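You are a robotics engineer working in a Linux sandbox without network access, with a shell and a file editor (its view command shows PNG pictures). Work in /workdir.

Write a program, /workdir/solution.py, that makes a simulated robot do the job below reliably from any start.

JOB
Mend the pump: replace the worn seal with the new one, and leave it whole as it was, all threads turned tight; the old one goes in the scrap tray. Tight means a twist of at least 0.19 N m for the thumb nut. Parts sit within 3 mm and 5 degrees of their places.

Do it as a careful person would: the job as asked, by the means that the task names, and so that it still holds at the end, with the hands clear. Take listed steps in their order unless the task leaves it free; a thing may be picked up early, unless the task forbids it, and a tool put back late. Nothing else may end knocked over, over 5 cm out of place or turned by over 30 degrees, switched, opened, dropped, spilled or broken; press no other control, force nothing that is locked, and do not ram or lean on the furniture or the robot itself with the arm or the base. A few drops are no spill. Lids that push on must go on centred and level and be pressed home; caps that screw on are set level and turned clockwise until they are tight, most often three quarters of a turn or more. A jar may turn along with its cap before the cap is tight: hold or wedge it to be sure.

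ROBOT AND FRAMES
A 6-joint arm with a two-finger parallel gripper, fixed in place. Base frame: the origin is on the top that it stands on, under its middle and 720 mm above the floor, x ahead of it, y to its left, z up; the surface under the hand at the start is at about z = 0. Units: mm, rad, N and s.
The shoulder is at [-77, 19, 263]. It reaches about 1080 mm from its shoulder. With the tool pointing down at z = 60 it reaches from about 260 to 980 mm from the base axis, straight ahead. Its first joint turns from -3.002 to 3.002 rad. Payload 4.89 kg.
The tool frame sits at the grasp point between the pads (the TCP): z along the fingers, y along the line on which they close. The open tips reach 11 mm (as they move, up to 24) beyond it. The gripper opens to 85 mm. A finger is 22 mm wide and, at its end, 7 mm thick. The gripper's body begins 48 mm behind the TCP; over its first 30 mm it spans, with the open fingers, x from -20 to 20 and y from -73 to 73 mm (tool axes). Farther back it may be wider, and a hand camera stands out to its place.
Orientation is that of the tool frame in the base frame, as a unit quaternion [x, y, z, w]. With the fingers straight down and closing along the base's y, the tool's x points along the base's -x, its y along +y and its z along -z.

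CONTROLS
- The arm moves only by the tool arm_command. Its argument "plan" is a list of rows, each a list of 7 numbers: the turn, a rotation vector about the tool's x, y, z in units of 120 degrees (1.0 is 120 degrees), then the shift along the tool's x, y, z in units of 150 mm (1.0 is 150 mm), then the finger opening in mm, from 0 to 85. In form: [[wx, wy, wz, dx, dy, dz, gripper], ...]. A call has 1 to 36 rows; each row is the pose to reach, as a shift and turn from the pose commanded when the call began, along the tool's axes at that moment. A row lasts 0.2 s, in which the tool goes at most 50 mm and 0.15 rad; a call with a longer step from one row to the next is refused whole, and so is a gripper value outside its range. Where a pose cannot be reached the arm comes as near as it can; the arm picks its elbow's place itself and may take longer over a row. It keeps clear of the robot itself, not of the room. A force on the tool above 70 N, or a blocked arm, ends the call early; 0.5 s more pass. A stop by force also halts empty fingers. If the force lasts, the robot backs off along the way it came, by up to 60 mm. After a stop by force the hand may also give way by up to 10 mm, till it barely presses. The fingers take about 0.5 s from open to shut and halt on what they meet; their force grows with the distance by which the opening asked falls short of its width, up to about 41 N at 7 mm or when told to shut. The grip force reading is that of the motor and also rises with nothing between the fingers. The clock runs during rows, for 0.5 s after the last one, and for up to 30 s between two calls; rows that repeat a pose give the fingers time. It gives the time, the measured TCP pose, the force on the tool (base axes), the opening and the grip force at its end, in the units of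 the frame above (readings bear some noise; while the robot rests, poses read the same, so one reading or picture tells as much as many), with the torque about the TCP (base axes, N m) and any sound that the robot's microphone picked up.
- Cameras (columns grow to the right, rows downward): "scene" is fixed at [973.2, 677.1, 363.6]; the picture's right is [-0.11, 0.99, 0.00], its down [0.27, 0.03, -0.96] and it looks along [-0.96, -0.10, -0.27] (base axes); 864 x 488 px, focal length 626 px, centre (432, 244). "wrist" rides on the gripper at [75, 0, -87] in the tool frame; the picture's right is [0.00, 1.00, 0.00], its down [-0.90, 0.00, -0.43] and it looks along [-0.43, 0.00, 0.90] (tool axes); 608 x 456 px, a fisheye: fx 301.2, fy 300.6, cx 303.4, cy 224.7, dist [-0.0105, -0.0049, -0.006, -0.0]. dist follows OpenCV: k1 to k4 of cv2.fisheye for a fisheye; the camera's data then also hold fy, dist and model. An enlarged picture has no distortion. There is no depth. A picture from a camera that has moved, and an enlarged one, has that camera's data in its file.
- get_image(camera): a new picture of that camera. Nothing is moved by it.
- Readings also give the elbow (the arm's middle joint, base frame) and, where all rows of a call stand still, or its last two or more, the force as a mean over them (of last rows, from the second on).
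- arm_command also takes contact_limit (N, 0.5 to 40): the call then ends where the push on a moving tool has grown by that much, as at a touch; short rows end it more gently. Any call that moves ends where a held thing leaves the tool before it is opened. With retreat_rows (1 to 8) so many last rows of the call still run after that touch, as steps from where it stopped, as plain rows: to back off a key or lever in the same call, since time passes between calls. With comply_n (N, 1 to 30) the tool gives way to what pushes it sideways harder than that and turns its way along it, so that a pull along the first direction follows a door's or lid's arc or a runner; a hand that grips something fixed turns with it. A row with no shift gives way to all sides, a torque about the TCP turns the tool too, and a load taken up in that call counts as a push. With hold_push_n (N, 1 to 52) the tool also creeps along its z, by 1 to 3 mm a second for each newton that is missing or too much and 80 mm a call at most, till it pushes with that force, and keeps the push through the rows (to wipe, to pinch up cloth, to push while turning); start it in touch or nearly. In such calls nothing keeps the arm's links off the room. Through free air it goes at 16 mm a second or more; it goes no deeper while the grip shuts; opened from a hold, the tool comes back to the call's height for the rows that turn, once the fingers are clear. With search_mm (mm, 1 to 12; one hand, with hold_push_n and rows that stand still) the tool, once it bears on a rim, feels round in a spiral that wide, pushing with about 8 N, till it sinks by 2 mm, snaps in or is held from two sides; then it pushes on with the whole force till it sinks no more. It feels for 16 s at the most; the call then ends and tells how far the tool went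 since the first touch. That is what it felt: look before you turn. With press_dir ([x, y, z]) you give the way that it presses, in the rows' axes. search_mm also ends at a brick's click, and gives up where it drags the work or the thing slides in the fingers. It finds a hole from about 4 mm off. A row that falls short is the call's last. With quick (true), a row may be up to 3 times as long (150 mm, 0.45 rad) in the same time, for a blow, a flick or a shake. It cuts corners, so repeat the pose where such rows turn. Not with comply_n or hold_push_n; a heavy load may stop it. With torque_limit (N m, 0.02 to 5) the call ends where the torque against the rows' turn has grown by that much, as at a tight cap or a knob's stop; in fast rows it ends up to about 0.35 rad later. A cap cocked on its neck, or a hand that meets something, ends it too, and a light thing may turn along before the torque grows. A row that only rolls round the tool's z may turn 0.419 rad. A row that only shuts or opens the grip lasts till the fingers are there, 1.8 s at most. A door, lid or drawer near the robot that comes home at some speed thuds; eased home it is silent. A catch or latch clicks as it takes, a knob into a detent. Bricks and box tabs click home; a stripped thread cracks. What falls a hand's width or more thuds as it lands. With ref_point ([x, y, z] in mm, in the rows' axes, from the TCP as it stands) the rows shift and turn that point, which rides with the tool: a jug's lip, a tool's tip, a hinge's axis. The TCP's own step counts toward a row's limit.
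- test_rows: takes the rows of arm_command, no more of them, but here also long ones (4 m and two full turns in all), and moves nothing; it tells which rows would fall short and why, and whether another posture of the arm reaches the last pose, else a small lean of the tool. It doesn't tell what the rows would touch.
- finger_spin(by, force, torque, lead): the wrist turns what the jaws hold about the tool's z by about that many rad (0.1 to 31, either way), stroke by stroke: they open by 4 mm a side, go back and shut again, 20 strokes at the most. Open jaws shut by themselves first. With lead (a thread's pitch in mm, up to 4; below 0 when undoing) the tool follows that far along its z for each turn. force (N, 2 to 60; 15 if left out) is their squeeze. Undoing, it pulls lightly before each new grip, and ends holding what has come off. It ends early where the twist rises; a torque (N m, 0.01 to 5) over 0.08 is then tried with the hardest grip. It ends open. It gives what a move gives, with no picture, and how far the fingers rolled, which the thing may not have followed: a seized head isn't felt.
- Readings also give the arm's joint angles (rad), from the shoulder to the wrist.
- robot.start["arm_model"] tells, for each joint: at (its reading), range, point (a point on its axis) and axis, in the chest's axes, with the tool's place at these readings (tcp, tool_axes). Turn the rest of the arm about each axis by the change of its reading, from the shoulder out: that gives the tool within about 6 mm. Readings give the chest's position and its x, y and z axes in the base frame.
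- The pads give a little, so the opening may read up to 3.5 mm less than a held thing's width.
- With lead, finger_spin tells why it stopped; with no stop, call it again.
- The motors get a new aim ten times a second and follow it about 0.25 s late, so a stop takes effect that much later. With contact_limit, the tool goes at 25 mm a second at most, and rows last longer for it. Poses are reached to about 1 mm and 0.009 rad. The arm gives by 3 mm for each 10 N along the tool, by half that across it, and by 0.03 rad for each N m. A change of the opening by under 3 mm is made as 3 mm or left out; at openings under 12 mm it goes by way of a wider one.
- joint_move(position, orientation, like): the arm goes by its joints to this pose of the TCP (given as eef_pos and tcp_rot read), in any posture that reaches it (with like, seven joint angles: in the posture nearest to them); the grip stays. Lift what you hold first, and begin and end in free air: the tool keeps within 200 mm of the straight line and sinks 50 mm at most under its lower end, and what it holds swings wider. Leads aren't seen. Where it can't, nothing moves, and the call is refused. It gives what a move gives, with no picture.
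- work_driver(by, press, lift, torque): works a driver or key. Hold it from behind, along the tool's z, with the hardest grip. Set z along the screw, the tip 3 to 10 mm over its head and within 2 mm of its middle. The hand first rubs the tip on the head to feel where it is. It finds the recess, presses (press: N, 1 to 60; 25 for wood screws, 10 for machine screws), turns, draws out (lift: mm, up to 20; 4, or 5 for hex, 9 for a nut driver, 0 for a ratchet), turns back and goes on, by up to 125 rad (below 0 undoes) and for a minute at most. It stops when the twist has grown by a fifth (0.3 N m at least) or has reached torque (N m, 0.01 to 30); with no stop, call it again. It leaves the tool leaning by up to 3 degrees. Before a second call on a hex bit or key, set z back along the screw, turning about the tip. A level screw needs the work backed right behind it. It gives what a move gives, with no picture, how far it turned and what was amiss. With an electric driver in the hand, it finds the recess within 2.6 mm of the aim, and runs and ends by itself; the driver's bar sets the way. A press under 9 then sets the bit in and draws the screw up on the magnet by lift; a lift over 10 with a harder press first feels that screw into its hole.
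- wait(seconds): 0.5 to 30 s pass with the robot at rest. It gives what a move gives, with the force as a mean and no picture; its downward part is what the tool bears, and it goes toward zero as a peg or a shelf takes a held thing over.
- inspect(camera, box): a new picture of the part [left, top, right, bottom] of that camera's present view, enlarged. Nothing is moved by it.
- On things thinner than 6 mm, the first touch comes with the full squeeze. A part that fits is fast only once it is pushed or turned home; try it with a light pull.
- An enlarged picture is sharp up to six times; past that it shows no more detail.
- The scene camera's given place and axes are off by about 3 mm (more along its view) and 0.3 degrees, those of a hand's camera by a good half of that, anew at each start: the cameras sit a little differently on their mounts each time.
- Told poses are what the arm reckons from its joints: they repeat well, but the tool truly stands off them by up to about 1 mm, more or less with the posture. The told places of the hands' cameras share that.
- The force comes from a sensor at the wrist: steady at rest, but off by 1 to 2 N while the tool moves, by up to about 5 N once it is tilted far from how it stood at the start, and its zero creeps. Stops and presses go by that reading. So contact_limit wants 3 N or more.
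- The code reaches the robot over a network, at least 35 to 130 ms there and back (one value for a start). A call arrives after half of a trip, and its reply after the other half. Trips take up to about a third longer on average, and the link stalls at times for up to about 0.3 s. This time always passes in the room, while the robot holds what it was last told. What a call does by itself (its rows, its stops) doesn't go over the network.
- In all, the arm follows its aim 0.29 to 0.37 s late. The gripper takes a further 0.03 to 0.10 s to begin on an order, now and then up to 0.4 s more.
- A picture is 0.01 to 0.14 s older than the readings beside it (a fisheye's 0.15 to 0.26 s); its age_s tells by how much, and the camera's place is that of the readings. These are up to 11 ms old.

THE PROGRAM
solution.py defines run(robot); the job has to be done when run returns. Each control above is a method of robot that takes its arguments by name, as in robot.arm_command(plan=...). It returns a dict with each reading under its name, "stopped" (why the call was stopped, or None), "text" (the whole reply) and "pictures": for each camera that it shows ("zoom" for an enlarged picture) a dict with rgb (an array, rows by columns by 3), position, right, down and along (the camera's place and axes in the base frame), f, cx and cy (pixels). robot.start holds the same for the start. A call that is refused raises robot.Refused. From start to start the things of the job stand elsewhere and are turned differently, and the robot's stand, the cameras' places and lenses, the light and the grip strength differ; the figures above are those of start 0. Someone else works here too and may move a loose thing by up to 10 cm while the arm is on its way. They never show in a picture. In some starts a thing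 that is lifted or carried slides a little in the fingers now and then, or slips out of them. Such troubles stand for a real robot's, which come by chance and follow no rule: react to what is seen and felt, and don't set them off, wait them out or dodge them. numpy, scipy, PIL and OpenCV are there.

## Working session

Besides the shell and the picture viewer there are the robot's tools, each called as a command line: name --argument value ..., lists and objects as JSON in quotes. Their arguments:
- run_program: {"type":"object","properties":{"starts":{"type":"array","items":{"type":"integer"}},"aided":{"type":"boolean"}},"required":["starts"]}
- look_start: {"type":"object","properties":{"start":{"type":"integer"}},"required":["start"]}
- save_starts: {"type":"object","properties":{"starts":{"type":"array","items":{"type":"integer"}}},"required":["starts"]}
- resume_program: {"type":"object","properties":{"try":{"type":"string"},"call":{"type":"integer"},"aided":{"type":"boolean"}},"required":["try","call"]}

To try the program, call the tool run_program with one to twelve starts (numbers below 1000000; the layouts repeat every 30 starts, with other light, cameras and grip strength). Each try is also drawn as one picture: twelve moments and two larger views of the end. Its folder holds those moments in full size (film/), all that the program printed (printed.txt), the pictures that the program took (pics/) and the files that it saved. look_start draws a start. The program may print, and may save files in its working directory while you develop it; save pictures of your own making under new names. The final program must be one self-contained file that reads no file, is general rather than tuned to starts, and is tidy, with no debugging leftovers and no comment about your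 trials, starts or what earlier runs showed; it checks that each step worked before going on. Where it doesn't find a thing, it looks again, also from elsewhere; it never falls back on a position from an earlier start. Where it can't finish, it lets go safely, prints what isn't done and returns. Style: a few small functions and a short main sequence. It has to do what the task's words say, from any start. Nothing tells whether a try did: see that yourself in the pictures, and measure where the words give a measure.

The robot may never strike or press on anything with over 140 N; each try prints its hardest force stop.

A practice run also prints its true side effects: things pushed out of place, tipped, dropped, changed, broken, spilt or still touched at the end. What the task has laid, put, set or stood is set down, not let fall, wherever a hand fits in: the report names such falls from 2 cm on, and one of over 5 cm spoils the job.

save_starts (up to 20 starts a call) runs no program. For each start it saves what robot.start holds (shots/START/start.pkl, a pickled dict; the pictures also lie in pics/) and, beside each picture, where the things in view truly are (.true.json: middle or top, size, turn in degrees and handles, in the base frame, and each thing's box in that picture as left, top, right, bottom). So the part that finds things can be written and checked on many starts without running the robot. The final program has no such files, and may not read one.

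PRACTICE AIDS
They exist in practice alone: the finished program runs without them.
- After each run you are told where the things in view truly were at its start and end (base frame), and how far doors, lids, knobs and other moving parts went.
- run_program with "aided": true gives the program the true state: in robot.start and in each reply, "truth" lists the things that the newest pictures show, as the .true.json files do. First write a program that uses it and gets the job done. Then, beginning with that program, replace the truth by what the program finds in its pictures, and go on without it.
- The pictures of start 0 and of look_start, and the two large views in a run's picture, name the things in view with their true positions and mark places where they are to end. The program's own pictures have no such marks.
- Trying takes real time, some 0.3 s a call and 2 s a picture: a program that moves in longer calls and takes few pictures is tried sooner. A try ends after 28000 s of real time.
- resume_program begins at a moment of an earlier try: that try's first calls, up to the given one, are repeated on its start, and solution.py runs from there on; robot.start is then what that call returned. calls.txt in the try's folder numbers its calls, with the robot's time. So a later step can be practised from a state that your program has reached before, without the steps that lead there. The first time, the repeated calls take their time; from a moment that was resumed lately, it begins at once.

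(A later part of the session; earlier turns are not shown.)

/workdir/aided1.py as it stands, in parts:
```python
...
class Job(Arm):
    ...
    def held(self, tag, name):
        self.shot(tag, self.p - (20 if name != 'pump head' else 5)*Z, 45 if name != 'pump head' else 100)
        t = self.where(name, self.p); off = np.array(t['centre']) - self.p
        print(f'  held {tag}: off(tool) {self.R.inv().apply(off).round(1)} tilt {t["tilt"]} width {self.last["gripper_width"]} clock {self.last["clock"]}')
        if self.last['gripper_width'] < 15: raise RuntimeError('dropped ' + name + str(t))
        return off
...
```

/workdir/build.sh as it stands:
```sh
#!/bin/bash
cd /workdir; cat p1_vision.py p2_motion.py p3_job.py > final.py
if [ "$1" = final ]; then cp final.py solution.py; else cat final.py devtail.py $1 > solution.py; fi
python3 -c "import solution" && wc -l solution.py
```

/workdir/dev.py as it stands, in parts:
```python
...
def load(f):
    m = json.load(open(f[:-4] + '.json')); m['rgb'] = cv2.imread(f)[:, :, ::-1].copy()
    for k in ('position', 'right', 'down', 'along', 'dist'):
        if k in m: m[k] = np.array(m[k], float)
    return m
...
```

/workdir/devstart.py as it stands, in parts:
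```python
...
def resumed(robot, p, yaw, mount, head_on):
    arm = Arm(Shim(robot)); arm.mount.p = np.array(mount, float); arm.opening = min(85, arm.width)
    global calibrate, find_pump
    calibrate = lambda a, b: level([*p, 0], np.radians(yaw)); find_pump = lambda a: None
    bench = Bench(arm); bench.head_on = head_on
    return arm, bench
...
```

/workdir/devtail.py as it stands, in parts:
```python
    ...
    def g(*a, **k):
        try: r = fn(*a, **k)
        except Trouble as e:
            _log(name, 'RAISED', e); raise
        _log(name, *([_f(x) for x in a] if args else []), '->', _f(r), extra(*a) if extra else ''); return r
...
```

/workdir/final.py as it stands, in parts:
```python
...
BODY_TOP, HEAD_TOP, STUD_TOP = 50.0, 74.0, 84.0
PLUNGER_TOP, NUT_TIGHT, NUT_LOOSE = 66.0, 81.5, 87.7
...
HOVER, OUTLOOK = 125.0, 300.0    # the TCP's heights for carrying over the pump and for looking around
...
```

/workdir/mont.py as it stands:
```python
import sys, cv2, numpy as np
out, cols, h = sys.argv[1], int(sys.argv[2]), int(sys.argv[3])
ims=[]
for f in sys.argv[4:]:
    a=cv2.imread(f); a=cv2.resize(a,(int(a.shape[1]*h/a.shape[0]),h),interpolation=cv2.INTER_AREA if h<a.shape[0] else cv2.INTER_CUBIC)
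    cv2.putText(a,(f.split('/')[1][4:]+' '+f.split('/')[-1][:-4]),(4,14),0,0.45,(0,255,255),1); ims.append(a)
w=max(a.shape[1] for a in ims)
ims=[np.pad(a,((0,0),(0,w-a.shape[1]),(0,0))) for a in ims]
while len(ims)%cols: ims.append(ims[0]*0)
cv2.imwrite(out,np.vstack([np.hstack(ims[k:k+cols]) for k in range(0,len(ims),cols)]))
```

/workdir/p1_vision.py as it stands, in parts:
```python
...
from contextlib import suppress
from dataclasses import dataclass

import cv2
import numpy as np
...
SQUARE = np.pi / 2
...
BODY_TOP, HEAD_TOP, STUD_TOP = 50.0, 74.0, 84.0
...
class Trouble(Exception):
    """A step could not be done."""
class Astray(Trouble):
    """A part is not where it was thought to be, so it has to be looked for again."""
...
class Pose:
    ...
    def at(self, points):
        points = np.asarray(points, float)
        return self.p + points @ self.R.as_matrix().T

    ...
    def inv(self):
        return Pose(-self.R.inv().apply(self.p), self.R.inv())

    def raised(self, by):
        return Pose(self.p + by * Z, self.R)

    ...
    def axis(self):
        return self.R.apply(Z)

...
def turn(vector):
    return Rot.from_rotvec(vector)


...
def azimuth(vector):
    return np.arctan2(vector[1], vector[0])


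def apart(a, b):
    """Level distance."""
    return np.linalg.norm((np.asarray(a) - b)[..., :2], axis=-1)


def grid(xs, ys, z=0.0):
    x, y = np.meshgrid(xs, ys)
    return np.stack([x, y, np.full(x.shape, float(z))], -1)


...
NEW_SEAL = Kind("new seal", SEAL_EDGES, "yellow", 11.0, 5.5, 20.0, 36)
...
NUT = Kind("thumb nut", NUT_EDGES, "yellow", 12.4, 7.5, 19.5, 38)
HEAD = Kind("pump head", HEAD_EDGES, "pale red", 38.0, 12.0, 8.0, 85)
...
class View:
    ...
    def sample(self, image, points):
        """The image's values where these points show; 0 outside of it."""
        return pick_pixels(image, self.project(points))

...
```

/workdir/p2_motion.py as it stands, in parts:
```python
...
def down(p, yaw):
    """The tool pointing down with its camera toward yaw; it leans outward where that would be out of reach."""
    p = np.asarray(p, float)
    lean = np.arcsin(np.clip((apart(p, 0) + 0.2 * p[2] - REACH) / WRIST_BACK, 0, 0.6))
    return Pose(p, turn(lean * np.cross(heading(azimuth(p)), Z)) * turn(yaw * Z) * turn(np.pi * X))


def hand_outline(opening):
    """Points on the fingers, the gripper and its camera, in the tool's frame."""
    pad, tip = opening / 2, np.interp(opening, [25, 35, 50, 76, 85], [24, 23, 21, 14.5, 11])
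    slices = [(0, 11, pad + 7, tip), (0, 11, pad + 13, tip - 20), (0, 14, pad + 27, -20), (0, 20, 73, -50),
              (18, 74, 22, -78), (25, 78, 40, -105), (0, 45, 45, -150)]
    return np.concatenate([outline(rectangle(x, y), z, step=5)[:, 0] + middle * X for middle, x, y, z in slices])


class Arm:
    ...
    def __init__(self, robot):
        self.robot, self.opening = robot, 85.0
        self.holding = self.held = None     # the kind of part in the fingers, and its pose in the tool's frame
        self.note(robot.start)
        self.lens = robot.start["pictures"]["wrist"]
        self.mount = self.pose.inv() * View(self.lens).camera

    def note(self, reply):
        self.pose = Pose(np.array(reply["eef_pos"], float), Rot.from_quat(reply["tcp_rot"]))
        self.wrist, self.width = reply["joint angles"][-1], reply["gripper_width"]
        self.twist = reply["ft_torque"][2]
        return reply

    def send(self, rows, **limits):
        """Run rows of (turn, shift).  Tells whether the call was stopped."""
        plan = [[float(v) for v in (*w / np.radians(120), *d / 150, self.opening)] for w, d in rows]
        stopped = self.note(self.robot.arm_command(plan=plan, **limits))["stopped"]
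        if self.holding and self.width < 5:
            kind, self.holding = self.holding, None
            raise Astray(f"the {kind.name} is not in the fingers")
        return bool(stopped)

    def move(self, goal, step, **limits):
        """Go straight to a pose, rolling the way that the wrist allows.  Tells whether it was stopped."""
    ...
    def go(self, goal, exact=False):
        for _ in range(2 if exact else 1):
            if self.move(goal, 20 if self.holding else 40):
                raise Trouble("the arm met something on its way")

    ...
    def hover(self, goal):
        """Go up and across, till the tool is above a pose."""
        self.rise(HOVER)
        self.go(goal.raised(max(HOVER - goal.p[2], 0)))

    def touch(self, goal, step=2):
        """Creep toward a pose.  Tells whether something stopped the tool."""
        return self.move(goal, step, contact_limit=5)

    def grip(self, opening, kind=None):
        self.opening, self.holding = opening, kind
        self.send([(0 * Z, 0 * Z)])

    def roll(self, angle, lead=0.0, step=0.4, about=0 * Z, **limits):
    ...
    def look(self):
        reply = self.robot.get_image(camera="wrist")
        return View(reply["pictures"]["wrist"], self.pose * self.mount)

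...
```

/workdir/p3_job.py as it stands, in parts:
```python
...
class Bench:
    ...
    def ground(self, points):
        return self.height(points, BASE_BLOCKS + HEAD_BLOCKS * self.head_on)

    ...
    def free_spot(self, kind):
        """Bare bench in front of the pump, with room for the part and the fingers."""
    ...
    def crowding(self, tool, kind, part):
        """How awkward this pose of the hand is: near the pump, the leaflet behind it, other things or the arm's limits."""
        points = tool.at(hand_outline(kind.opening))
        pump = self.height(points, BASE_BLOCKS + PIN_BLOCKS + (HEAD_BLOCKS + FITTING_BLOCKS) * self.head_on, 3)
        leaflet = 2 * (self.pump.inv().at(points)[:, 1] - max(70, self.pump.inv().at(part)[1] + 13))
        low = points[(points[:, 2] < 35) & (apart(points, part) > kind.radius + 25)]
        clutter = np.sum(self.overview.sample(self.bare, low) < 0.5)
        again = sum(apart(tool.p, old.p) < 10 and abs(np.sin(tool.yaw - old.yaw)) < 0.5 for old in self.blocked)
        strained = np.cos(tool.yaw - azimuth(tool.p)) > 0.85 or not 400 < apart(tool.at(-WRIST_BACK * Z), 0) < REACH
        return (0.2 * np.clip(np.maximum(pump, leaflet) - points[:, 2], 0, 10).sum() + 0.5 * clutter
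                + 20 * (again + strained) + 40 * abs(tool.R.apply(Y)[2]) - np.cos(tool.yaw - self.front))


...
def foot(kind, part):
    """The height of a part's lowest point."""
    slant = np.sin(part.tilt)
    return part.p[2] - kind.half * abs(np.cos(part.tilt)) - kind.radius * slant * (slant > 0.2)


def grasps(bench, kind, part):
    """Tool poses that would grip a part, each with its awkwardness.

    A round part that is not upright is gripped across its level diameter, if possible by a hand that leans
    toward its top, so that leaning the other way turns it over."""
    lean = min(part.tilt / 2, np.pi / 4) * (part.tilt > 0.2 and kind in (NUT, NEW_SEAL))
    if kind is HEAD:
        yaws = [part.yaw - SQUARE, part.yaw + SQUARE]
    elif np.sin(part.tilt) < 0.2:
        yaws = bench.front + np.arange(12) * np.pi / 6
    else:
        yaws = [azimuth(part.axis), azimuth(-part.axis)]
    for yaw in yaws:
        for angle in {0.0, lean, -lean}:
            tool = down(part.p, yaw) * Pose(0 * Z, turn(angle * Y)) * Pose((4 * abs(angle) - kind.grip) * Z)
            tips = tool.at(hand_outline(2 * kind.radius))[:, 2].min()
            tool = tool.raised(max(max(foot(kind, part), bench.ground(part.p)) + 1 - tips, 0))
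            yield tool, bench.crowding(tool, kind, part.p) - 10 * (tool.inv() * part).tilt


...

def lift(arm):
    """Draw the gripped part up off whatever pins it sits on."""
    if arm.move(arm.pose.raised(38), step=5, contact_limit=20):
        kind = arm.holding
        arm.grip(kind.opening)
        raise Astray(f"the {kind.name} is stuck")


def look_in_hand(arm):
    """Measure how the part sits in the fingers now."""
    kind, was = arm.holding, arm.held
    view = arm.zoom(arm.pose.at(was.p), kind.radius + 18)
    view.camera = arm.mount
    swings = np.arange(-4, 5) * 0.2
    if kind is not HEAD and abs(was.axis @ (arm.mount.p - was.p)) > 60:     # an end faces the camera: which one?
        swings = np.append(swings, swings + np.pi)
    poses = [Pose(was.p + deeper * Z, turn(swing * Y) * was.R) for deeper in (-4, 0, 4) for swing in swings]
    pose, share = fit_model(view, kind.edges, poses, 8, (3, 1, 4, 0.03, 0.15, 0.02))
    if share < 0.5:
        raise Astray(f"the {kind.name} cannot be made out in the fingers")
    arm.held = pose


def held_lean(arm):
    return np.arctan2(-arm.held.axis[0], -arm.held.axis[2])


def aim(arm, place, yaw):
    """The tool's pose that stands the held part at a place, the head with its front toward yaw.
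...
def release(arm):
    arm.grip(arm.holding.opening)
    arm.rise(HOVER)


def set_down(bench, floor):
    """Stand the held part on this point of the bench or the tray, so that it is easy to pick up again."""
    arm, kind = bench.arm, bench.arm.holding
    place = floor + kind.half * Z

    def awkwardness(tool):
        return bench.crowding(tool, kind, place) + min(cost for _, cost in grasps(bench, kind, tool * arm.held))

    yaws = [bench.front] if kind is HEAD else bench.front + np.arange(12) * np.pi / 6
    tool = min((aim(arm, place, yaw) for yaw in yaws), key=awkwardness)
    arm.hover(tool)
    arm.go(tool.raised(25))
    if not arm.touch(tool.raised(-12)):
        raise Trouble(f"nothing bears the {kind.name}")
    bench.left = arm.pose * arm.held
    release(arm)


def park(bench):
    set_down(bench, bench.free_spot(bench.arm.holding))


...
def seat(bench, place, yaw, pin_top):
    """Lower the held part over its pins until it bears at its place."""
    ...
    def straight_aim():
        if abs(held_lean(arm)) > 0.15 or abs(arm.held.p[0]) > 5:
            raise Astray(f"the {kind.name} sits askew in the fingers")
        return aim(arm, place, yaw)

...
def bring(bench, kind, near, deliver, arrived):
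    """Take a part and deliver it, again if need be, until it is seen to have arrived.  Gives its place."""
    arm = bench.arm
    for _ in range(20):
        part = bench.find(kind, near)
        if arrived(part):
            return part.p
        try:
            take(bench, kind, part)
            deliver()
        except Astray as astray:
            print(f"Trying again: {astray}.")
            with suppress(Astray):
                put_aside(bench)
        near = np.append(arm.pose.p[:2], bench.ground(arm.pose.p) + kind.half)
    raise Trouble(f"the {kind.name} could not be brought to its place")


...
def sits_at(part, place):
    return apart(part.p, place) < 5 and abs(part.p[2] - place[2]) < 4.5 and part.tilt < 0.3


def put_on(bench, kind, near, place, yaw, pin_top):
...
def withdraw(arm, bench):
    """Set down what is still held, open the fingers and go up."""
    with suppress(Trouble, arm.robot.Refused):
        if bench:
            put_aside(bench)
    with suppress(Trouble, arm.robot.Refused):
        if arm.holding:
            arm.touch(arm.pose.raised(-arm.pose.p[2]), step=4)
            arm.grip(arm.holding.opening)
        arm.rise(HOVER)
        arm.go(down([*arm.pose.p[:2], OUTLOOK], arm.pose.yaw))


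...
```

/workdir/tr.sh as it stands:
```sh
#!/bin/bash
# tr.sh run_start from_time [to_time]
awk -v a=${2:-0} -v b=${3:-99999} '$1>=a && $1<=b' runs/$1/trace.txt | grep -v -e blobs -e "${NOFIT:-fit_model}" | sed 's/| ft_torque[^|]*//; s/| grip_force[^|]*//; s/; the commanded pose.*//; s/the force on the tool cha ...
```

View /workdir/runs/023_start95/film.png

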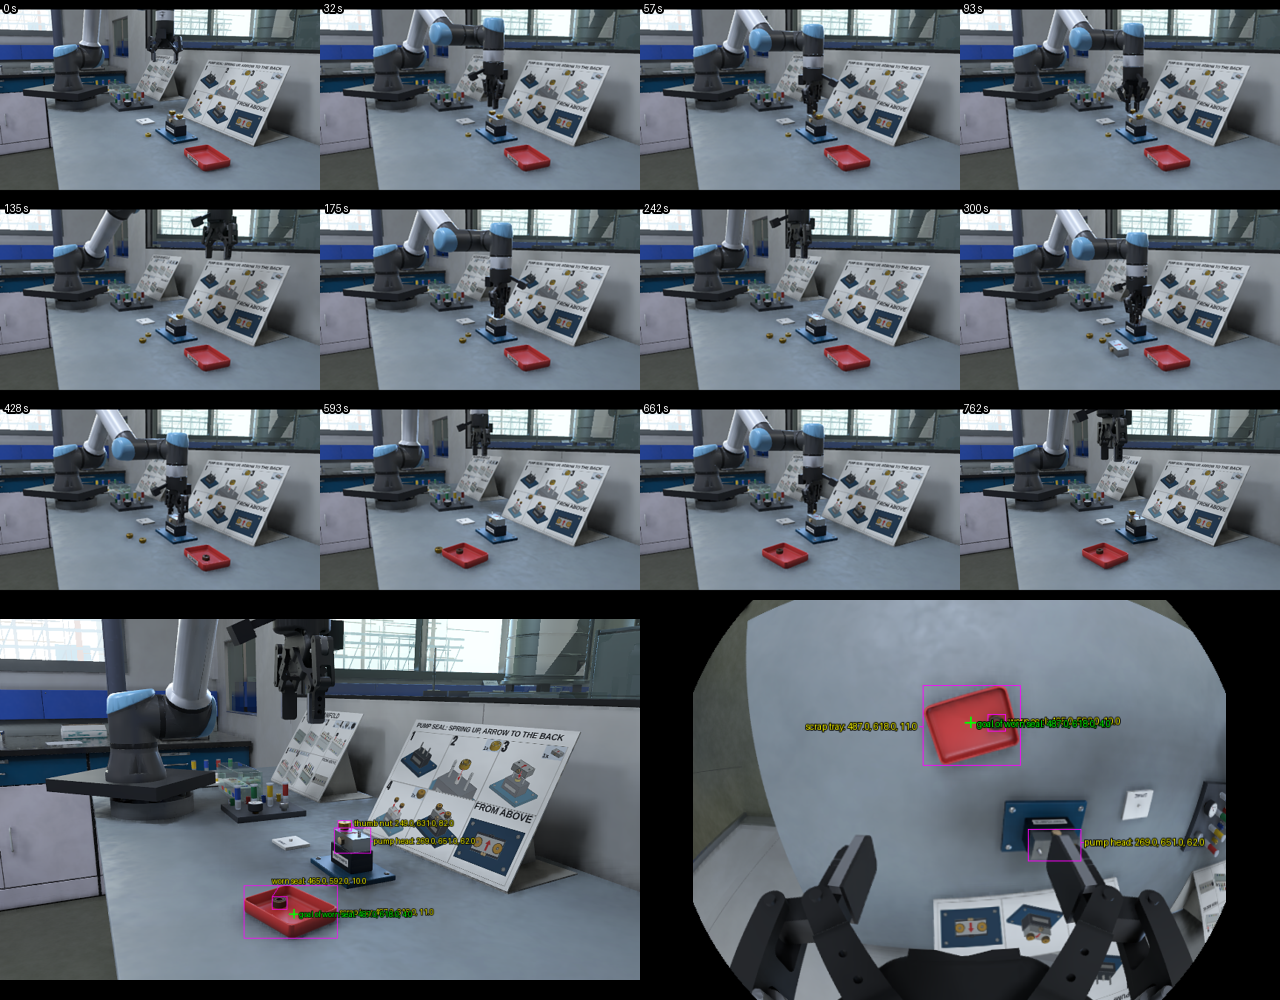

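```bash
cd /workdir && ./tr.sh 023_start95 440 580; echo; ./tr.sh 023_start99 0 900 | grep -B4 -A6 stuck; ls runs/023_start97/pics/*.png | awk -F/ '{print $4}' | sed -n 38,52p | tr '\n' ' '
```

```text
445.5 c212 find  thumb nut [375.9 562.7   9. ] -> <[375.5 563.4   7.2] y-1.2 t0.8> 
445.5 c212 choose_grasp  thumb nut <[375.5 563.4   7.5] y-1.2 t0.8> -> <[375.5 563.4  27. ] y-75.0 t180.0> 
455.5 c217 grip_on RAISED the thumb nut is not in the fingers
466.2 c223 find  thumb nut [375.2 563.5   7.5] -> <[349.1 500.7   8. ] y-1.0 t0.9> 
466.2 c223 choose_grasp  thumb nut <[349.1 500.7   8. ] y-1.0 t0.9> -> <[349.1 500.7  27.5] y15.0 t180.0> 
477.5 c228 grip_on  thumb nut <[349.1 500.7   8. ] y-1.0 t0.9> -> None 
479.7 c229    ! eef_pos: [349.1, 500.7, 65.2] | ft_force: [-0.8, 0.5, -0.1] | w: 0.0 | stopped in row 9: the held thing left the tool
490.7 c235 find  thumb nut [349.1 500.7   7.5] -> <[344.1 534.   11.3] y1.1 t178.8> 
490.7 c235 choose_grasp  thumb nut <[344.1 534.    7.5] y1.1 t178.8> -> <[333.  537.   25.7] y-15.0 t135.0> 
502.4 c240 grip_on  thumb nut <[344.1 534.    7.5] y1.1 t178.8> -> None 
505.9 c242 look_in_hand -> None lean 137.2 w 24.9
505.9 c242 seat RAISED the thumb nut sits askew in the fingers
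515.1 c245    ! eef_pos: [373.0, 574.0, 125.6] | ft_force: [-1.7, 0.6, 0.3] | w: 0.0 | stopped in row 19: the held thing left the tool
515.1 c245 set_down RAISED the thumb nut is not in the fingers
525.6 c250 find  thumb nut [373.  574.    7.5] -> <[448.2 723.1  17. ] y-56.9 t88.4> 
525.6 c250 choose_grasp  thumb nut <[448.2 723.1  12.6] y-56.9 t88.4> -> <[448.2 723.1  32.1] y-150.1 t180.0> 
536.0 c254    ! eef_pos: [448.6, 723.5, 44.1] | ft_force: [-0.3, 0.9, 1.0] | w: 38.3 | stopped in row 10: touch
536.0 c254 grip_on RAISED the fingers met something beside the thumb nut
546.5 c259 find  thumb nut [448.6 723.5   7.5] -> <[448.4 722.6  17. ] y-57.0 t88.3> 
546.5 c259 choose_grasp  thumb nut <[448.4 722.6  12.6] y-57.0 t88.3> -> <[438.4 716.9  25.9] y29.7 t135.9> 
563.2 c264 grip_on  thumb nut <[448.4 722.6  12.6] y-57.0 t88.3> -> None 
566.7 c266 look_in_hand -> None lean 44.1 w 27.3
566.7 c266 seat RAISED the thumb nut sits askew in the fingers
579.1 c271 set_down RAISED the thumb nut is not in the fingers

229_zoom.png 233_zoom.png 235_wrist.png 237_wrist.png 239_zoom.png 242_zoom.png 243_wrist.png 251_wrist.png 253_zoom.png 256_zoom.png 257_wrist.png 265_wrist.png 267_zoom.png 270_zoom.png 271_wrist.png 
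```

```bash
cd /workdir && grep -n "" runs/023_start95/calls.txt | awk '$2>=515 && $2<=592' | grep -e image -e inspect | tr '\n' ';'; P=runs/023_start95/pics; for f in $P/*.json; do python3 - "$f" <<'E'
import json,sys
m=json.load(open(sys.argv[1]))
E
done 2>/dev/null; ls $P/*.png | awk -F/ '{print $4}' | sed -n 62,92p | tr '\n' ' '
```

```text
318:318 518.4 s get_image;320:320 519.6 s inspect;322:322 521.5 s inspect;325:325 525.6 s inspect;326:326 527.2 s get_image;333:333 541.2 s get_image;335:335 542.4 s inspect;338:338 546.5 s inspect;339:339 548.0 s get_image;347:347 566.7 s inspect;355:355 584.1 s get_image;357:357 585.3 s inspect;359:359 588.0 s get_image;361:361 589.1 s inspect;363:363 592.0 s get_image;313_wrist.png 322_wrist.png 324_zoom.png 326_zoom.png 329_zoom.png 330_wrist.png 340_wrist.png 342_zoom.png 344_zoom.png 347_zoom.png 348_wrist.png 357_zoom.png 362_wrist.png 364_zoom.png 366_zoom.png 369_zoom.png 370_wrist.png 378_wrist.png 380_zoom.png 383_zoom.png 384_wrist.png 393_zoom.png 401_wrist.png 403_zoom.png 405_wrist.png 407_zoom.png 409_wrist.png 412_zoom.png 414_wrist.png 416_zoom.png 418_wrist.png 
```

```bash
cd /workdir && P=runs/023_start95/pics; Q=runs/023_start97/pics; python3 mont.py v/a.png 4 380 $P/362_wrist.png $P/369_zoom.png $P/370_wrist.png $P/393_zoom.png $P/401_wrist.png $Q/237_wrist.png $Q/242_zoom.png $Q/243_wrist.png
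```

```text
(no output)
```

View /workdir/v/a.png

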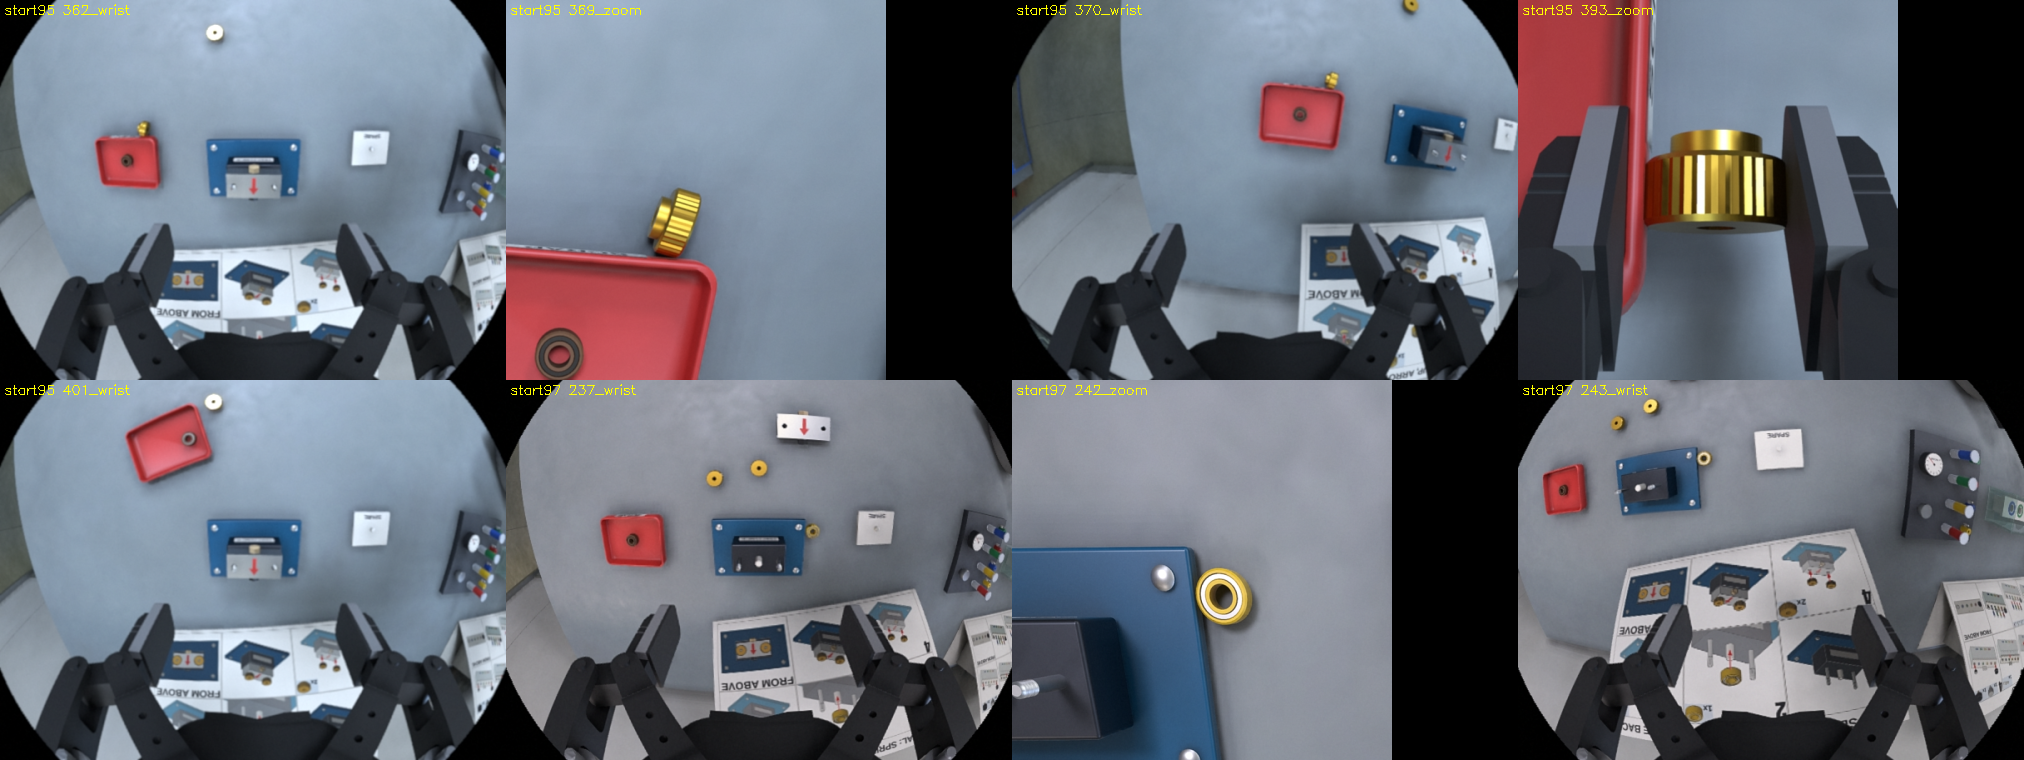

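```bash
cd /workdir
./tr.sh 023_start99 372 440; for s in 93 101 102 105; do echo == $s; ./tr.sh 023_start$s | grep -A2 -e "left the tool" -e RAISED | grep -v choose | head -8; done; ./tr.sh 023_start111 355 420; grep -h -e "two views" runs/023*/trace.txt | awk '{print $NF}' | tr '\n' ' '; grep -h -e zero -e final_tw runs/023*/trace.txt | awk '{print $NF}' | tr '\n' ' '
```

```text
376.2 c186 find  new seal [197.2 650.5  55.5] -> <[196.7 651.3  55.3] y-0.4 t0.6> 
376.2 c186 bring  new seal None   -> [196.7 651.3  55.3] 
384.3 c190 find  pump head [270.7 469.4  14.2] -> <[271.1 469.8  13.9] y45.1 t0.5> 
384.3 c190 choose_grasp  pump head <[271.1 469.8  13.9] y45.1 t0.5> -> <[271.1 469.8  21.9] y-44.9 t180.0> 
394.9 c195 grip_on  pump head <[271.1 469.8  13.9] y45.1 t0.5> -> None 
396.7 c196    ! eef_pos: [270.5, 470.8, 54.2] | ft_force: [0.1, -0.2, 0.0] | w: 22.4 | stopped in row 7: the held thing left the tool
406.6 c202 find  pump head [270.5 470.9  12. ] -> <[275.1 467.1  13.7] y47.7 t0.6> 
406.6 c202 choose_grasp  pump head <[275.1 467.1  13.7] y47.7 t0.6> -> <[275.1 467.1  21.7] y-42.3 t180.0> 
417.1 c207 grip_on  pump head <[275.1 467.1  13.7] y47.7 t0.6> -> None 
420.6 c209 look_in_hand -> None lean -0.6 w 75.9
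426.9 c212 look_in_hand -> None lean -0.7 w 75.9
435.3 c216    ! eef_pos: [197.4, 650.9, 72.1] | ft_force: [0.8, -0.1, -3.3] | w: 75.9 | stopped in row 3: touch
435.3 c216 seat  [197.5 650.8  62. ] -0.79 84.00 -> None err [ 0.2 -0.3  0.2]
== 93
109.6 c53    ! eef_pos: [213.2, 595.3, 152.7] | ft_force: [0.0, -0.4, -0.5] | w: 0.0 | stopped in row 9: the held thing left the tool
118.1 c57 find  thumb nut [213.2 595.3  81.5] -> <[213.3 595.7  86. ] y0.1 t0.5> 
176.9 c85 unscrew  [213.7 595.5   0. ] 83.51 -> None 
== 101
230.7 c107    ! eef_pos: [360.5, 551.8, 133.8] | ft_force: [0.9, 0.4, 0.0] | w: 0.0 | heard: thud | stopped in row 8: the held thing left the tool
230.7 c107 set_down RAISED the thumb nut is not in the fingers
237.4 c111 find  thumb nut [360.5 551.8   7.5] -> <[340.1 585.9   5.5] y-0.8 t1.4> 
237.4 c111 bring  thumb nut [288.1 670.5  81.5]   -> [340.1 585.9   5.5] 
--
448.1 c210    ! eef_pos: [293.4, 601.2, 125.5] | ft_force: [0.8, 0.7, 0.1] | w: 0.0 | stopped in row 9: the held thing left the tool
448.1 c210 seat RAISED the pump head is not in the fingers
457.0 c215 find  pump head [293.4 601.2  12. ] -> <[313.7 560.8  20.5] y42.7 t11.2> 
== 102
341.7 c170 grip_on RAISED the new seal is not in the fingers
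353.9 c176 find  new seal [288.6 698.9   5.5] -> <[352.8 673.8   4.9] y-0.1 t0.2> 
== 105
579.2 c286 grip_on RAISED the thumb nut is not in the fingers
589.9 c292 find  thumb nut [315.8 526.    7.5] -> <[334.3 580.4   6.8] y0.5 t1.3> 
359.4 c171 grip_on  new seal <[247.6 531.5  11.5] y-3.1 t42.2> -> None 
363.0 c173 look_in_hand -> None lean -19.1 w 22.0
363.0 c173 seat RAISED the new seal sits askew in the fingers
377.4 c178    ! eef_pos: [329.1, 640.9, 26.2] | ft_force: [-0.3, 0.9, 0.5] | w: 22.0 | stopped in row 15: touch
380.1 c180 set_down  [333.5 636.4   0. ] -> None 
387.4 c184 find  new seal [329.1 641.1   5.5] -> <[332.9 635.6   5. ] y0.2 t0.5> 
387.4 c184 choose_grasp  new seal <[332.9 635.6   5.5] y0.2 t0.5> -> <[332.9 635.6  25.5] y-15.1 t180.0> 
398.0 c189 grip_on  new seal <[332.9 635.6   5.5] y0.2 t0.5> -> None 
401.7 c191 look_in_hand -> None lean -0.1 w 22.0
409.6 c194 look_in_hand -> None lean -0.2 w 22.0
416.4 c197    ! eef_pos: [303.2, 755.7, 74.5] | ft_force: [0.3, 0.3, 0.8] | w: 22.0 | stopped in row 14: touch
416.4 c197 seat  [304.  756.7  55.5] -2.36 66.00 -> None err [ 0.3 -0.  -0.8]
0.90 0.83 0.87 0.74 0.85 0.86 0.81 0.55 0.86 0.77 0.87 0.88 0.85 0.83 0.82 0.83 0.85 0.74 0.78 0.88 0.87 0.61 0.0 0.38 -0.01 0.31 0.01 0.4 0.0 0.31 0.02 0.38 0.01 0.37 0.0 0.36 0.01 0.44 0.02 0.37 0.02 0.36 0.01 0.35 0.01 0.33 0.01 0.38 0.01 0.32 0.0 0.36 0.0 0.39 0.0 0.41 0.0 0.31 -0.02 0.33 0.01 0.37 0.01 0.4 
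```

```bash
cd /workdir && cp p3_job.py p3_old.py && cp p2_motion.py p2_old.py && python3 - <<'E'
def edit(f, pairs):
    s=open(f).read()
    for a,b in pairs:
        assert s.count(a)==1,(a,s.count(a))
        s=s.replace(a,b)
    open(f,'w').write(s)
edit('p1_vision.py',[('from dataclasses import dataclass\n','from dataclasses import dataclass\nfrom functools import cache\n')])
edit('p2_motion.py',[
('def hand_outline(opening):','@cache\ndef hand_outline(opening):'),
('''        stopped = self.note(self.robot.arm_command(plan=plan, **limits))["stopped"]
        if self.holding and self.width < 5:
''','''        least = max(self.width - 5, 5) if self.opening == 0 and self.shut else 5
        stopped = self.note(self.robot.arm_command(plan=plan, **limits))["stopped"]
        self.shut = self.opening == 0
        if self.holding and self.width < least:
'''),
('        self.robot, self.opening = robot, 85.0\n','        self.robot, self.opening, self.shut = robot, 85.0, False\n'),
])
s=open('p3_job.py').read()
a=s.index('def grasps(bench, kind, part):'); b=s.index('def look_in_hand(arm):')
s=s[:a]+'''def span(kind, part, tool):
    """The part's width between the fingers."""
    return 2 * (kind.half if abs(part.axis @ tool.R.apply(Y)) > 0.7 else kind.radius)


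def grasp(bench, kind, part, yaw, lean, aside=0.0):
    """A pose of the tool for gripping a part, with the fingertips just clear of what it lies on."""
    tool = down(part.p, yaw) * Pose(0 * Z, turn(lean * Y)) * Pose((4 * abs(lean) - kind.grip) * Z + aside * X)
    tips = tool.at(hand_outline(2 * kind.radius))[:, 2].min()
    return tool.raised(max(max(foot(kind, part), bench.ground(part.p)) + 1 - tips, 0))


def grasps(bench, kind, part, asides=(0,)):
    """Tool poses that would grip a part, each with its awkwardness.

    A round part that is not upright is gripped across its level diameter, if possible by a hand that leans
    toward its top, so that leaning the other way turns it over.  One on its rim may be taken by its faces."""
    lean = min(part.tilt / 2, np.pi / 4) * (part.tilt > 0.2 and kind in (NUT, NEW_SEAL))
    if kind is HEAD:
        yaws = part.yaw + np.array([-SQUARE, SQUARE])
    elif np.sin(part.tilt) < 0.2:
        yaws = bench.front + np.arange(24) * np.pi / 12
    else:
        yaws = azimuth(part.axis) + np.arange(0, 4, 1 if np.sin(part.tilt) > 0.95 else 2) * SQUARE
    for yaw in yaws:
        for angle, aside in {(lean, 0), (-lean, 0), *((0, aside) for aside in asides)}:
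            tool = grasp(bench, kind, part, yaw, angle, aside)
            cost = bench.crowding(tool, kind, part.p) + aside ** 2 / 10 - 10 * (tool.inv() * part).tilt
            if abs(angle) > 0.6:
                cost += min(bench.crowding(grasp(bench, kind, part, yaw, -angle), kind, part.p), 4)
            yield tool, cost


def choose_grasp(bench, kind, part):
    """The least awkward grasp that has bare ground under the fingers."""
    view = bench.arm.look()
    bare = view.bare()

    def room(tool):
        across = np.arange(span(kind, part, tool) / 2 + 5, kind.opening / 2 + 10)
        return view.sample(bare, tool.at(grid(np.arange(-12, 13), np.append(across, -across), kind.grip))).mean()

    return min(grasps(bench, kind, part, (0, -4, 4, -7, 7)), key=lambda g: g[1] - 40 * room(g[0]))[0]


def grip_on(bench, kind, part):
    arm = bench.arm
    tool = choose_grasp(bench, kind, part)
    arm.opening = kind.opening
    arm.hover(tool)
    arm.go(tool.raised(25), exact=True)
    if not arm.touch(tool) or arm.pose.p[2] < tool.p[2] + 3:
        arm.grip(0, kind)
        if arm.width < span(kind, part, tool) + 1.4:
            return
        arm.grip(kind.opening)
    bench.blocked.append(tool)
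    raise Astray(f"the fingers met something beside the {kind.name}")


def lift(arm, height=38):
    """Draw the gripped part up off whatever it sits on."""
    if arm.move(arm.pose.raised(height), step=5, contact_limit=20):
        kind = arm.holding
        arm.grip(kind.opening)
        raise Astray(f"the {kind.name} is stuck")


'''+s[b:]
open('p3_job.py','w').write(s)
edit('p3_job.py',[
('''        again = sum(apart(tool.p, old.p) < 10 and abs(np.sin(tool.yaw - old.yaw)) < 0.5 for old in self.blocked)
''','''        again = sum(max(1 - apart(tool.at(20 * Z), old.at(20 * Z)) / 12 - 2 * abs(np.sin(tool.yaw - old.yaw)), 0)
                    for old in self.blocked)
'''),
('''    return np.arctan2(-arm.held.axis[0], -arm.held.axis[2])
''','''    """How far the held part is swung from upright between the fingers."""
    x, y, z = arm.held.axis
    return np.arctan2(-x, -z) if abs(y) < 0.7 else 0.0
'''),
('''def set_down(bench, floor):
''','''def lower(bench, tool):
    """Lower the held part at about this pose of the tool until something bears it, and let go."""
    arm = bench.arm
    arm.go(tool.raised(25))
    if not arm.touch(tool.raised(-12)):
        raise Trouble(f"nothing bears the {arm.holding.name}")
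    bench.left = arm.pose * arm.held
    release(arm)


def set_down(bench, floor):
'''),
('''    arm.go(tool.raised(25))
    if not arm.touch(tool.raised(-12)):
        raise Trouble(f"nothing bears the {kind.name}")
    bench.left = arm.pose * arm.held
    release(arm)


def park(bench):
    set_down(bench, bench.free_spot(bench.arm.holding))
''','''    lower(bench, tool)


def park(bench):
    """Set the held part down on the bench.  One that is being turned over stays on its spot if there is room."""
    arm, kind = bench.arm, bench.arm.holding
    here = np.append(arm.pose.at(arm.held.p)[:2], kind.half)
    tool = aim(arm, here, arm.pose.yaw)
    if arm.pose.tilt < 2.5 and bench.ground(here) == 0 and bench.crowding(tool, kind, here) < 3:
        lower(bench, tool)
    else:
        set_down(bench, bench.free_spot(kind))
'''),
('if abs(held_lean(arm)) > 0.15 or abs(arm.held.p[0]) > 5:','if arm.held.tilt < np.pi - 0.15 or abs(arm.held.p[0]) > 6:'),
('''    lift(arm)
    look_in_hand(arm)


def put_aside(bench):
    if bench.arm.holding:
        lift(bench.arm)
        park(bench)
''','''    lift(arm, 38 if part.p[2] > BODY_TOP else 20)
    look_in_hand(arm)
'''),
('''            with suppress(Astray):
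                put_aside(bench)
''','''            with suppress(Astray):
                if arm.holding:
                    park(bench)
'''),
('''        if bench:
            put_aside(bench)
''','''        if arm.holding:
            lift(arm)
            park(bench)
'''),
])
E
python3 --version; ./build.sh; cat devstart.py d5.py; grep calibrate runs/023_start9[57]/trace.txt runs/023_start100/trace.txt| cut -c1-150; awk '$2>=514 && $2<=519' runs/023_start95/calls.txt; awk '$2>=338 && $2<=342' runs/023_start97/calls.txt
```

```text
Python 3.13.15
1038 solution.py
import json
class Shim:
    """resumed runs: a start with pose and wrist picture"""
    def __init__(self, robot):
        self.r = robot; w = robot.wait(seconds=0.5); g = robot.get_image(camera='wrist')
        self.start = dict(w, pictures=g['pictures'])
    def __getattr__(self, k): return getattr(self.r, k)
def resumed(robot, p, yaw, mount, head_on):
    arm = Arm(Shim(robot)); arm.mount.p = np.array(mount, float); arm.opening = min(85, arm.width)
    global calibrate, find_pump
    calibrate = lambda a, b: level([*p, 0], np.radians(yaw)); find_pump = lambda a: None
    bench = Bench(arm); bench.head_on = head_on
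    return arm, bench
def truth(robot, name=None):
    seen = robot.get_image(camera='scene')['truth'] + robot.get_image(camera='wrist')['truth']
    return sorted({(t['name'], tuple(t['centre']), t['tilt']) for t in seen if t['name'] in ((name,) if name else ('new seal', 'worn seal', 'thumb nut', 'pump head'))})
def run(robot):
    arm, bench = resumed(robot, (162.6, 615.1), 44.9, (76.7, 1.1, -89.4), False)
    head_seat = bench.pump.at((BODY_TOP + HEAD.half) * Z)
    put_on(bench, HEAD, np.array([346, 524, 12.]), head_seat, bench.front, STUD_TOP)
    bench.head_on = True
    for stud in bench.studs:
        bring(bench, NUT, None, lambda: screw_on(bench, stud), lambda part: sits_at(part, stud + NUT_TIGHT * Z))
        bench.fitted.append(stud)
    check_pump(bench); withdraw(arm, bench)
runs/023_start95/trace.txt:20.1 c10 calibrate -> <[268.  650.4  -0. ] y45.0 t0.0> mount [ 76.2  -1.5 -88.4]
runs/023_start97/trace.txt:21.2 c10 calibrate -> <[198.1 650.4  -0. ] y44.8 t0.0> mount [ 77.8  -0.8 -90.1]
runs/023_start100/trace.txt:20.0 c10 calibrate -> <[269.  650.5   0. ] y44.9 t0.0> mount [ 74.9  -0.9 -88. ]
316 515.1 s arm_command
317 518.4 s arm_command
318 518.4 s get_image
198 339.8 s arm_command
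199 339.9 s get_image
200 341.1 s arm_command
201 341.3 s get_image
```

```bash
cd /workdir && python3 - <<'E'
def edit(f, pairs):
    s=open(f).read()
    for a,b in pairs:
        assert s.count(a)==1,(a,s.count(a))
        s=s.replace(a,b)
    open(f,'w').write(s)
edit('p2_motion.py',[
('''        least = max(self.width - 5, 5) if self.opening == 0 and self.shut else 5
''',''),
('''        self.shut = self.opening == 0
        if self.holding and self.width < least:
''','''        if self.holding and self.width < max(self.gripped - 5, 5):
'''),
('        self.robot, self.opening, self.shut = robot, 85.0, False\n','        self.robot, self.opening, self.gripped = robot, 85.0, 0.0\n'),
('''        self.opening, self.holding = opening, kind
        self.send([(0 * Z, 0 * Z)])
''','''        self.opening, self.holding, self.gripped = opening, kind, 0.0
        self.send([(0 * Z, 0 * Z)])
        self.gripped = self.width
'''),
])
E
cat > d6.py <<'E'
def run(robot):
    arm, bench = resumed(robot, (268., 650.4), 45.0, (76.2, -1.5, -88.4), True)
    stud = bench.studs[0]
    def deliver():
        seat(bench, stud + NUT_LOOSE * Z, bench.front, STUD_TOP); release(arm)
    bring(bench, NUT, np.array([448, 723, 12.]), deliver, lambda part: sits_at(part, stud + NUT_LOOSE * Z))
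    withdraw(arm, bench)
E
./build.sh "devstart.py d6.py"
```

```text
1060 solution.py
```

resume_program --try "023_start95" --call 317

```text
start 95: the program ran to its end; ended at 654 s after 94 calls; force stops 0; side effects: none; picture: runs/024_start95/film.png
truly, at the start (base frame, mm): new seal middle [310.0, 557.0, 6.0], turned 114.0 degrees; pump head middle [269.0, 651.0, 62.0], turned 45.0 degrees; thumb nut middle [249.0, 631.0, 82.0], turned 45.0 degrees; thumb nut middle [289.0, 670.0, 82.0], turned 45.0 degrees; scrap top [438.0, 792.0, 4.0], turned 42.0 degrees; seal rest middle [156.0, 481.0, 7.0], turned 49.0 degrees; leaflet middle [76.0, 828.0, 133.0], turned 49.0 degrees; bleed screw middle [-73.0, 366.0, 23.0], turned 45.0 degrees; vacuum gauge middle [-16.0, 309.0, 27.0], turned 45.0 degrees; yellow cartridge middle [-105.0, 310.0, 46.0], turned 45.0 degrees; red cartridge middle [-137.0, 342.0, 46.0], turned 45.0 degrees; green cartridge middle [-72.0, 277.0, 46.0], turned 45.0 degrees; blue cartridge middle [-40.0, 245.0, 46.0], turned 45.0 degrees; fittings holder middle [-88.0, 293.0, 8.0], turned 45.0 degrees
truly, at the end (base frame, mm): pump head middle [269.0, 651.0, 62.0], turned 44.0 degrees; thumb nut middle [462.0, 536.0, 8.0], turned 52.0 degrees; thumb nut middle [249.0, 631.0, 88.0], turned 70.0 degrees; worn seal middle [440.0, 793.0, 10.0], turned 104.0 degrees; scrap top [438.0, 793.0, 4.0], turned 41.0 degrees; leaflet middle [76.0, 828.0, 133.0], turned 49.0 degrees; seal rest middle [156.0, 481.0, 7.0], turned 49.0 degrees; bleed screw middle [-73.0, 366.0, 23.0], turned 45.0 degrees; vacuum gauge middle [-16.0, 309.0, 27.0], turned 45.0 degrees
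Trying again: the thumb nut sits askew in the fingers.
Trying again: the thumb nut sits askew in the fingers.
Trying again: the thumb nut is not in the fingers.
```

```bash
cd /workdir && NOFIT=xxx ./tr.sh 024_start95; cat > d7.py <<'E'
def run(robot):
    arm, bench = resumed(robot, (198.1, 650.4), 44.8, (77.8, -0.8, -90.1), False)
    put_on(bench, NEW_SEAL, None, bench.pump.at((BODY_TOP + NEW_SEAL.half) * Z), bench.front - SQUARE, PLUNGER_TOP)
    withdraw(arm, bench)
E
./build.sh "devstart.py d7.py"
```

```text
521.8 c2 fit_model -> (<[446.1 722.5  14.5] y-61.7 t90.4> 0.88) 
525.9 c4 fit_model -> (<[447.2 723.3  17.4] y-56.2 t88.0> 0.68) 
525.9 c4 fit_model -> (<[445.3 722.9  17.2] y-60.5 t90.3> 0.56) 
525.9 c4 find  thumb nut [448. 723.  12.] -> <[447.2 723.3  17.4] y-56.2 t88.0> 
525.9 c4 choose_grasp  thumb nut <[447.2 723.3  12.7] y-56.2 t88.0> -> <[449.2 719.8  32.2] y-59.8 t180.0> 
536.4 c9 grip_on  thumb nut <[447.2 723.3  12.7] y-56.2 t88.0> -> None 
539.1 c11 fit_model -> (<[-8.5 -0.1 26.3] y-1.5 t91.2> 0.86) 
539.1 c11 look_in_hand -> None lean 0.0 w 14.8
539.1 c11 seat RAISED the thumb nut sits askew in the fingers
549.5 c15    ! eef_pos: [367.6, 556.9, 32.1] | ft_force: [-0.4, 0.5, 0.7] | w: 14.8 | stopped in row 16: touch
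552.0 c17 set_down  [359.9 558.5   0. ] -> None 
555.1 c19 fit_model -> (<[363.4 557.6  14.5] y-15.0 t89.9> 0.98) 
558.4 c21 fit_model -> (<[363.2 557.3  14.9] y-14.8 t88.6> 0.86) 
558.4 c21 find  thumb nut [367.8 556.6   7.5] -> <[363.2 557.3  14.9] y-14.8 t88.6> 
558.4 c21 choose_grasp  thumb nut <[363.2 557.3  12.6] y-14.8 t88.6> -> <[360.3 546.3  25.9] y-104.9 t135.7> 
570.0 c26 grip_on  thumb nut <[363.2 557.3  12.6] y-14.8 t88.6> -> None 
572.9 c28 fit_model -> (<[ 0.9  0.  17.8] y-92.2 t133.3> 0.85) 
572.9 c28 look_in_hand -> None lean -46.7 w 24.1
572.9 c28 seat RAISED the thumb nut sits askew in the fingers
585.4 c32    ! eef_pos: [327.0, 502.8, 24.5] | ft_force: [-2.0, 1.1, 2.2] | w: 24.1 | stopped in row 13: touch
587.9 c34 set_down  [340.1 499.1   0. ] -> None 
592.0 c36 fit_model -> (<[336.1 497.7   9.5] y-2.0 t24.5> 0.58) 
592.0 c36 fit_model -> (<[334.6 496.6  11.1] y-52.6 t90.8> 0.26) 
596.4 c38 fit_model -> (<[339.  498.9   8.7] y0.1 t0.8> 0.67) 
596.4 c38 fit_model -> (<[339.6 498.9  17.1] y-124.1 t139.6> 0.25) 
596.4 c38 find  thumb nut [326.7 502.5   7.5] -> <[339.  498.9   8.7] y0.1 t0.8> 
596.4 c38 choose_grasp  thumb nut <[339.  498.9   8.7] y0.1 t0.8> -> <[339.  498.9  28.2] y15.0 t180.0> 
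607.5 c43 grip_on  thumb nut <[339.  498.9   8.7] y0.1 t0.8> -> None 
609.4 c44    ! eef_pos: [339.1, 498.5, 48.8] | ft_force: [-0.6, 0.7, -0.4] | w: 0.0 | stopped in row 6: the held thing left the tool
614.3 c47 fit_model -> (<[350.4 505.2   9.7] y-1.6 t21.8> 0.53) 
614.3 c47 fit_model -> (<[347.  506.8  12.1] y-61.5 t94.2> 0.26) 
618.4 c49 fit_model -> (<[353.3 505.2   7.8] y0.3 t0.7> 0.66) 
618.4 c49 fit_model -> (<[351.4 503.   22.1] y1.1 t172.0> 0.27) 
618.4 c49 find  thumb nut [339.1 498.5   7.5] -> <[353.3 505.2   7.8] y0.3 t0.7> 
618.4 c49 choose_grasp  thumb nut <[353.3 505.2   7.8] y0.3 t0.7> -> <[353.3 505.2  27.3] y0.0 t180.0> 
629.1 c54 grip_on  thumb nut <[353.3 505.2   7.8] y0.3 t0.7> -> None 
632.0 c56 fit_model -> (<[ 1.   0.1 19.5] y-0.4 t179.4> 0.87) 
632.0 c56 look_in_hand -> None lean 0.5 w 24.9
638.2 c59 fit_model -> (<[ 1.1  0.1 19.4] y-0.4 t179.3> 0.92) 
638.2 c59 look_in_hand -> None lean 0.6 w 24.9
642.9 c62    ! eef_pos: [247.6, 631.1, 107.3] | ft_force: [-0.7, 0.9, 0.5] | w: 24.9 | stopped in row 6: touch
642.9 c62 seat  [248.2 630.6  87.7] -0.79 84.00 -> None err [-0.1 -0.1  0.2]
648.1 c66 fit_model -> (<[247.7 630.9  88.3] y1.6 t1.7> 0.87) 
651.9 c68 fit_model -> (<[247.7 630.4  86.5] y0.7 t0.8> 0.91) 
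651.9 c68 find  thumb nut [247.5 630.9  81.5] -> <[247.7 630.4  86.5] y0.7 t0.8> 
651.9 c68 bring  thumb nut [448. 723.  12.]   -> [247.7 630.4  86.5] 
1057 solution.py
```

resume_program --try "023_start97" --call 198

```text
start 97: the program ran to its end; ended at 388 s after 35 calls; force stops 0; side effects: none; picture: runs/025_start97/film.png
truly, at the start (base frame, mm): new seal middle [158.0, 568.0, 6.0], turned -97.0 degrees; pump head middle [198.0, 651.0, 62.0], turned 45.0 degrees; thumb nut middle [178.0, 631.0, 82.0], turned 45.0 degrees; thumb nut middle [218.0, 670.0, 82.0], turned 45.0 degrees; scrap top [368.0, 792.0, 4.0], turned 42.0 degrees; seal rest middle [85.0, 481.0, 7.0], turned 49.0 degrees; vacuum gauge middle [-87.0, 309.0, 27.0], turned 45.0 degrees
truly, at the end (base frame, mm): new seal middle [198.0, 651.0, 56.0], turned -96.0 degrees; pump head middle [290.0, 468.0, 12.0], turned 45.0 degrees; thumb nut middle [290.0, 558.0, 8.0], turned 34.0 degrees; thumb nut middle [327.0, 616.0, 8.0], turned 36.0 degrees; worn seal middle [369.0, 793.0, 10.0], turned 105.0 degrees; scrap top [368.0, 792.0, 4.0], turned 42.0 degrees; scrap tray middle [368.0, 792.0, 11.0], turned 42.0 degrees; leaflet middle [-48.0, 708.0, 133.0], turned 55.0 degrees; seal rest middle [85.0, 481.0, 7.0], turned 49.0 degrees
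```

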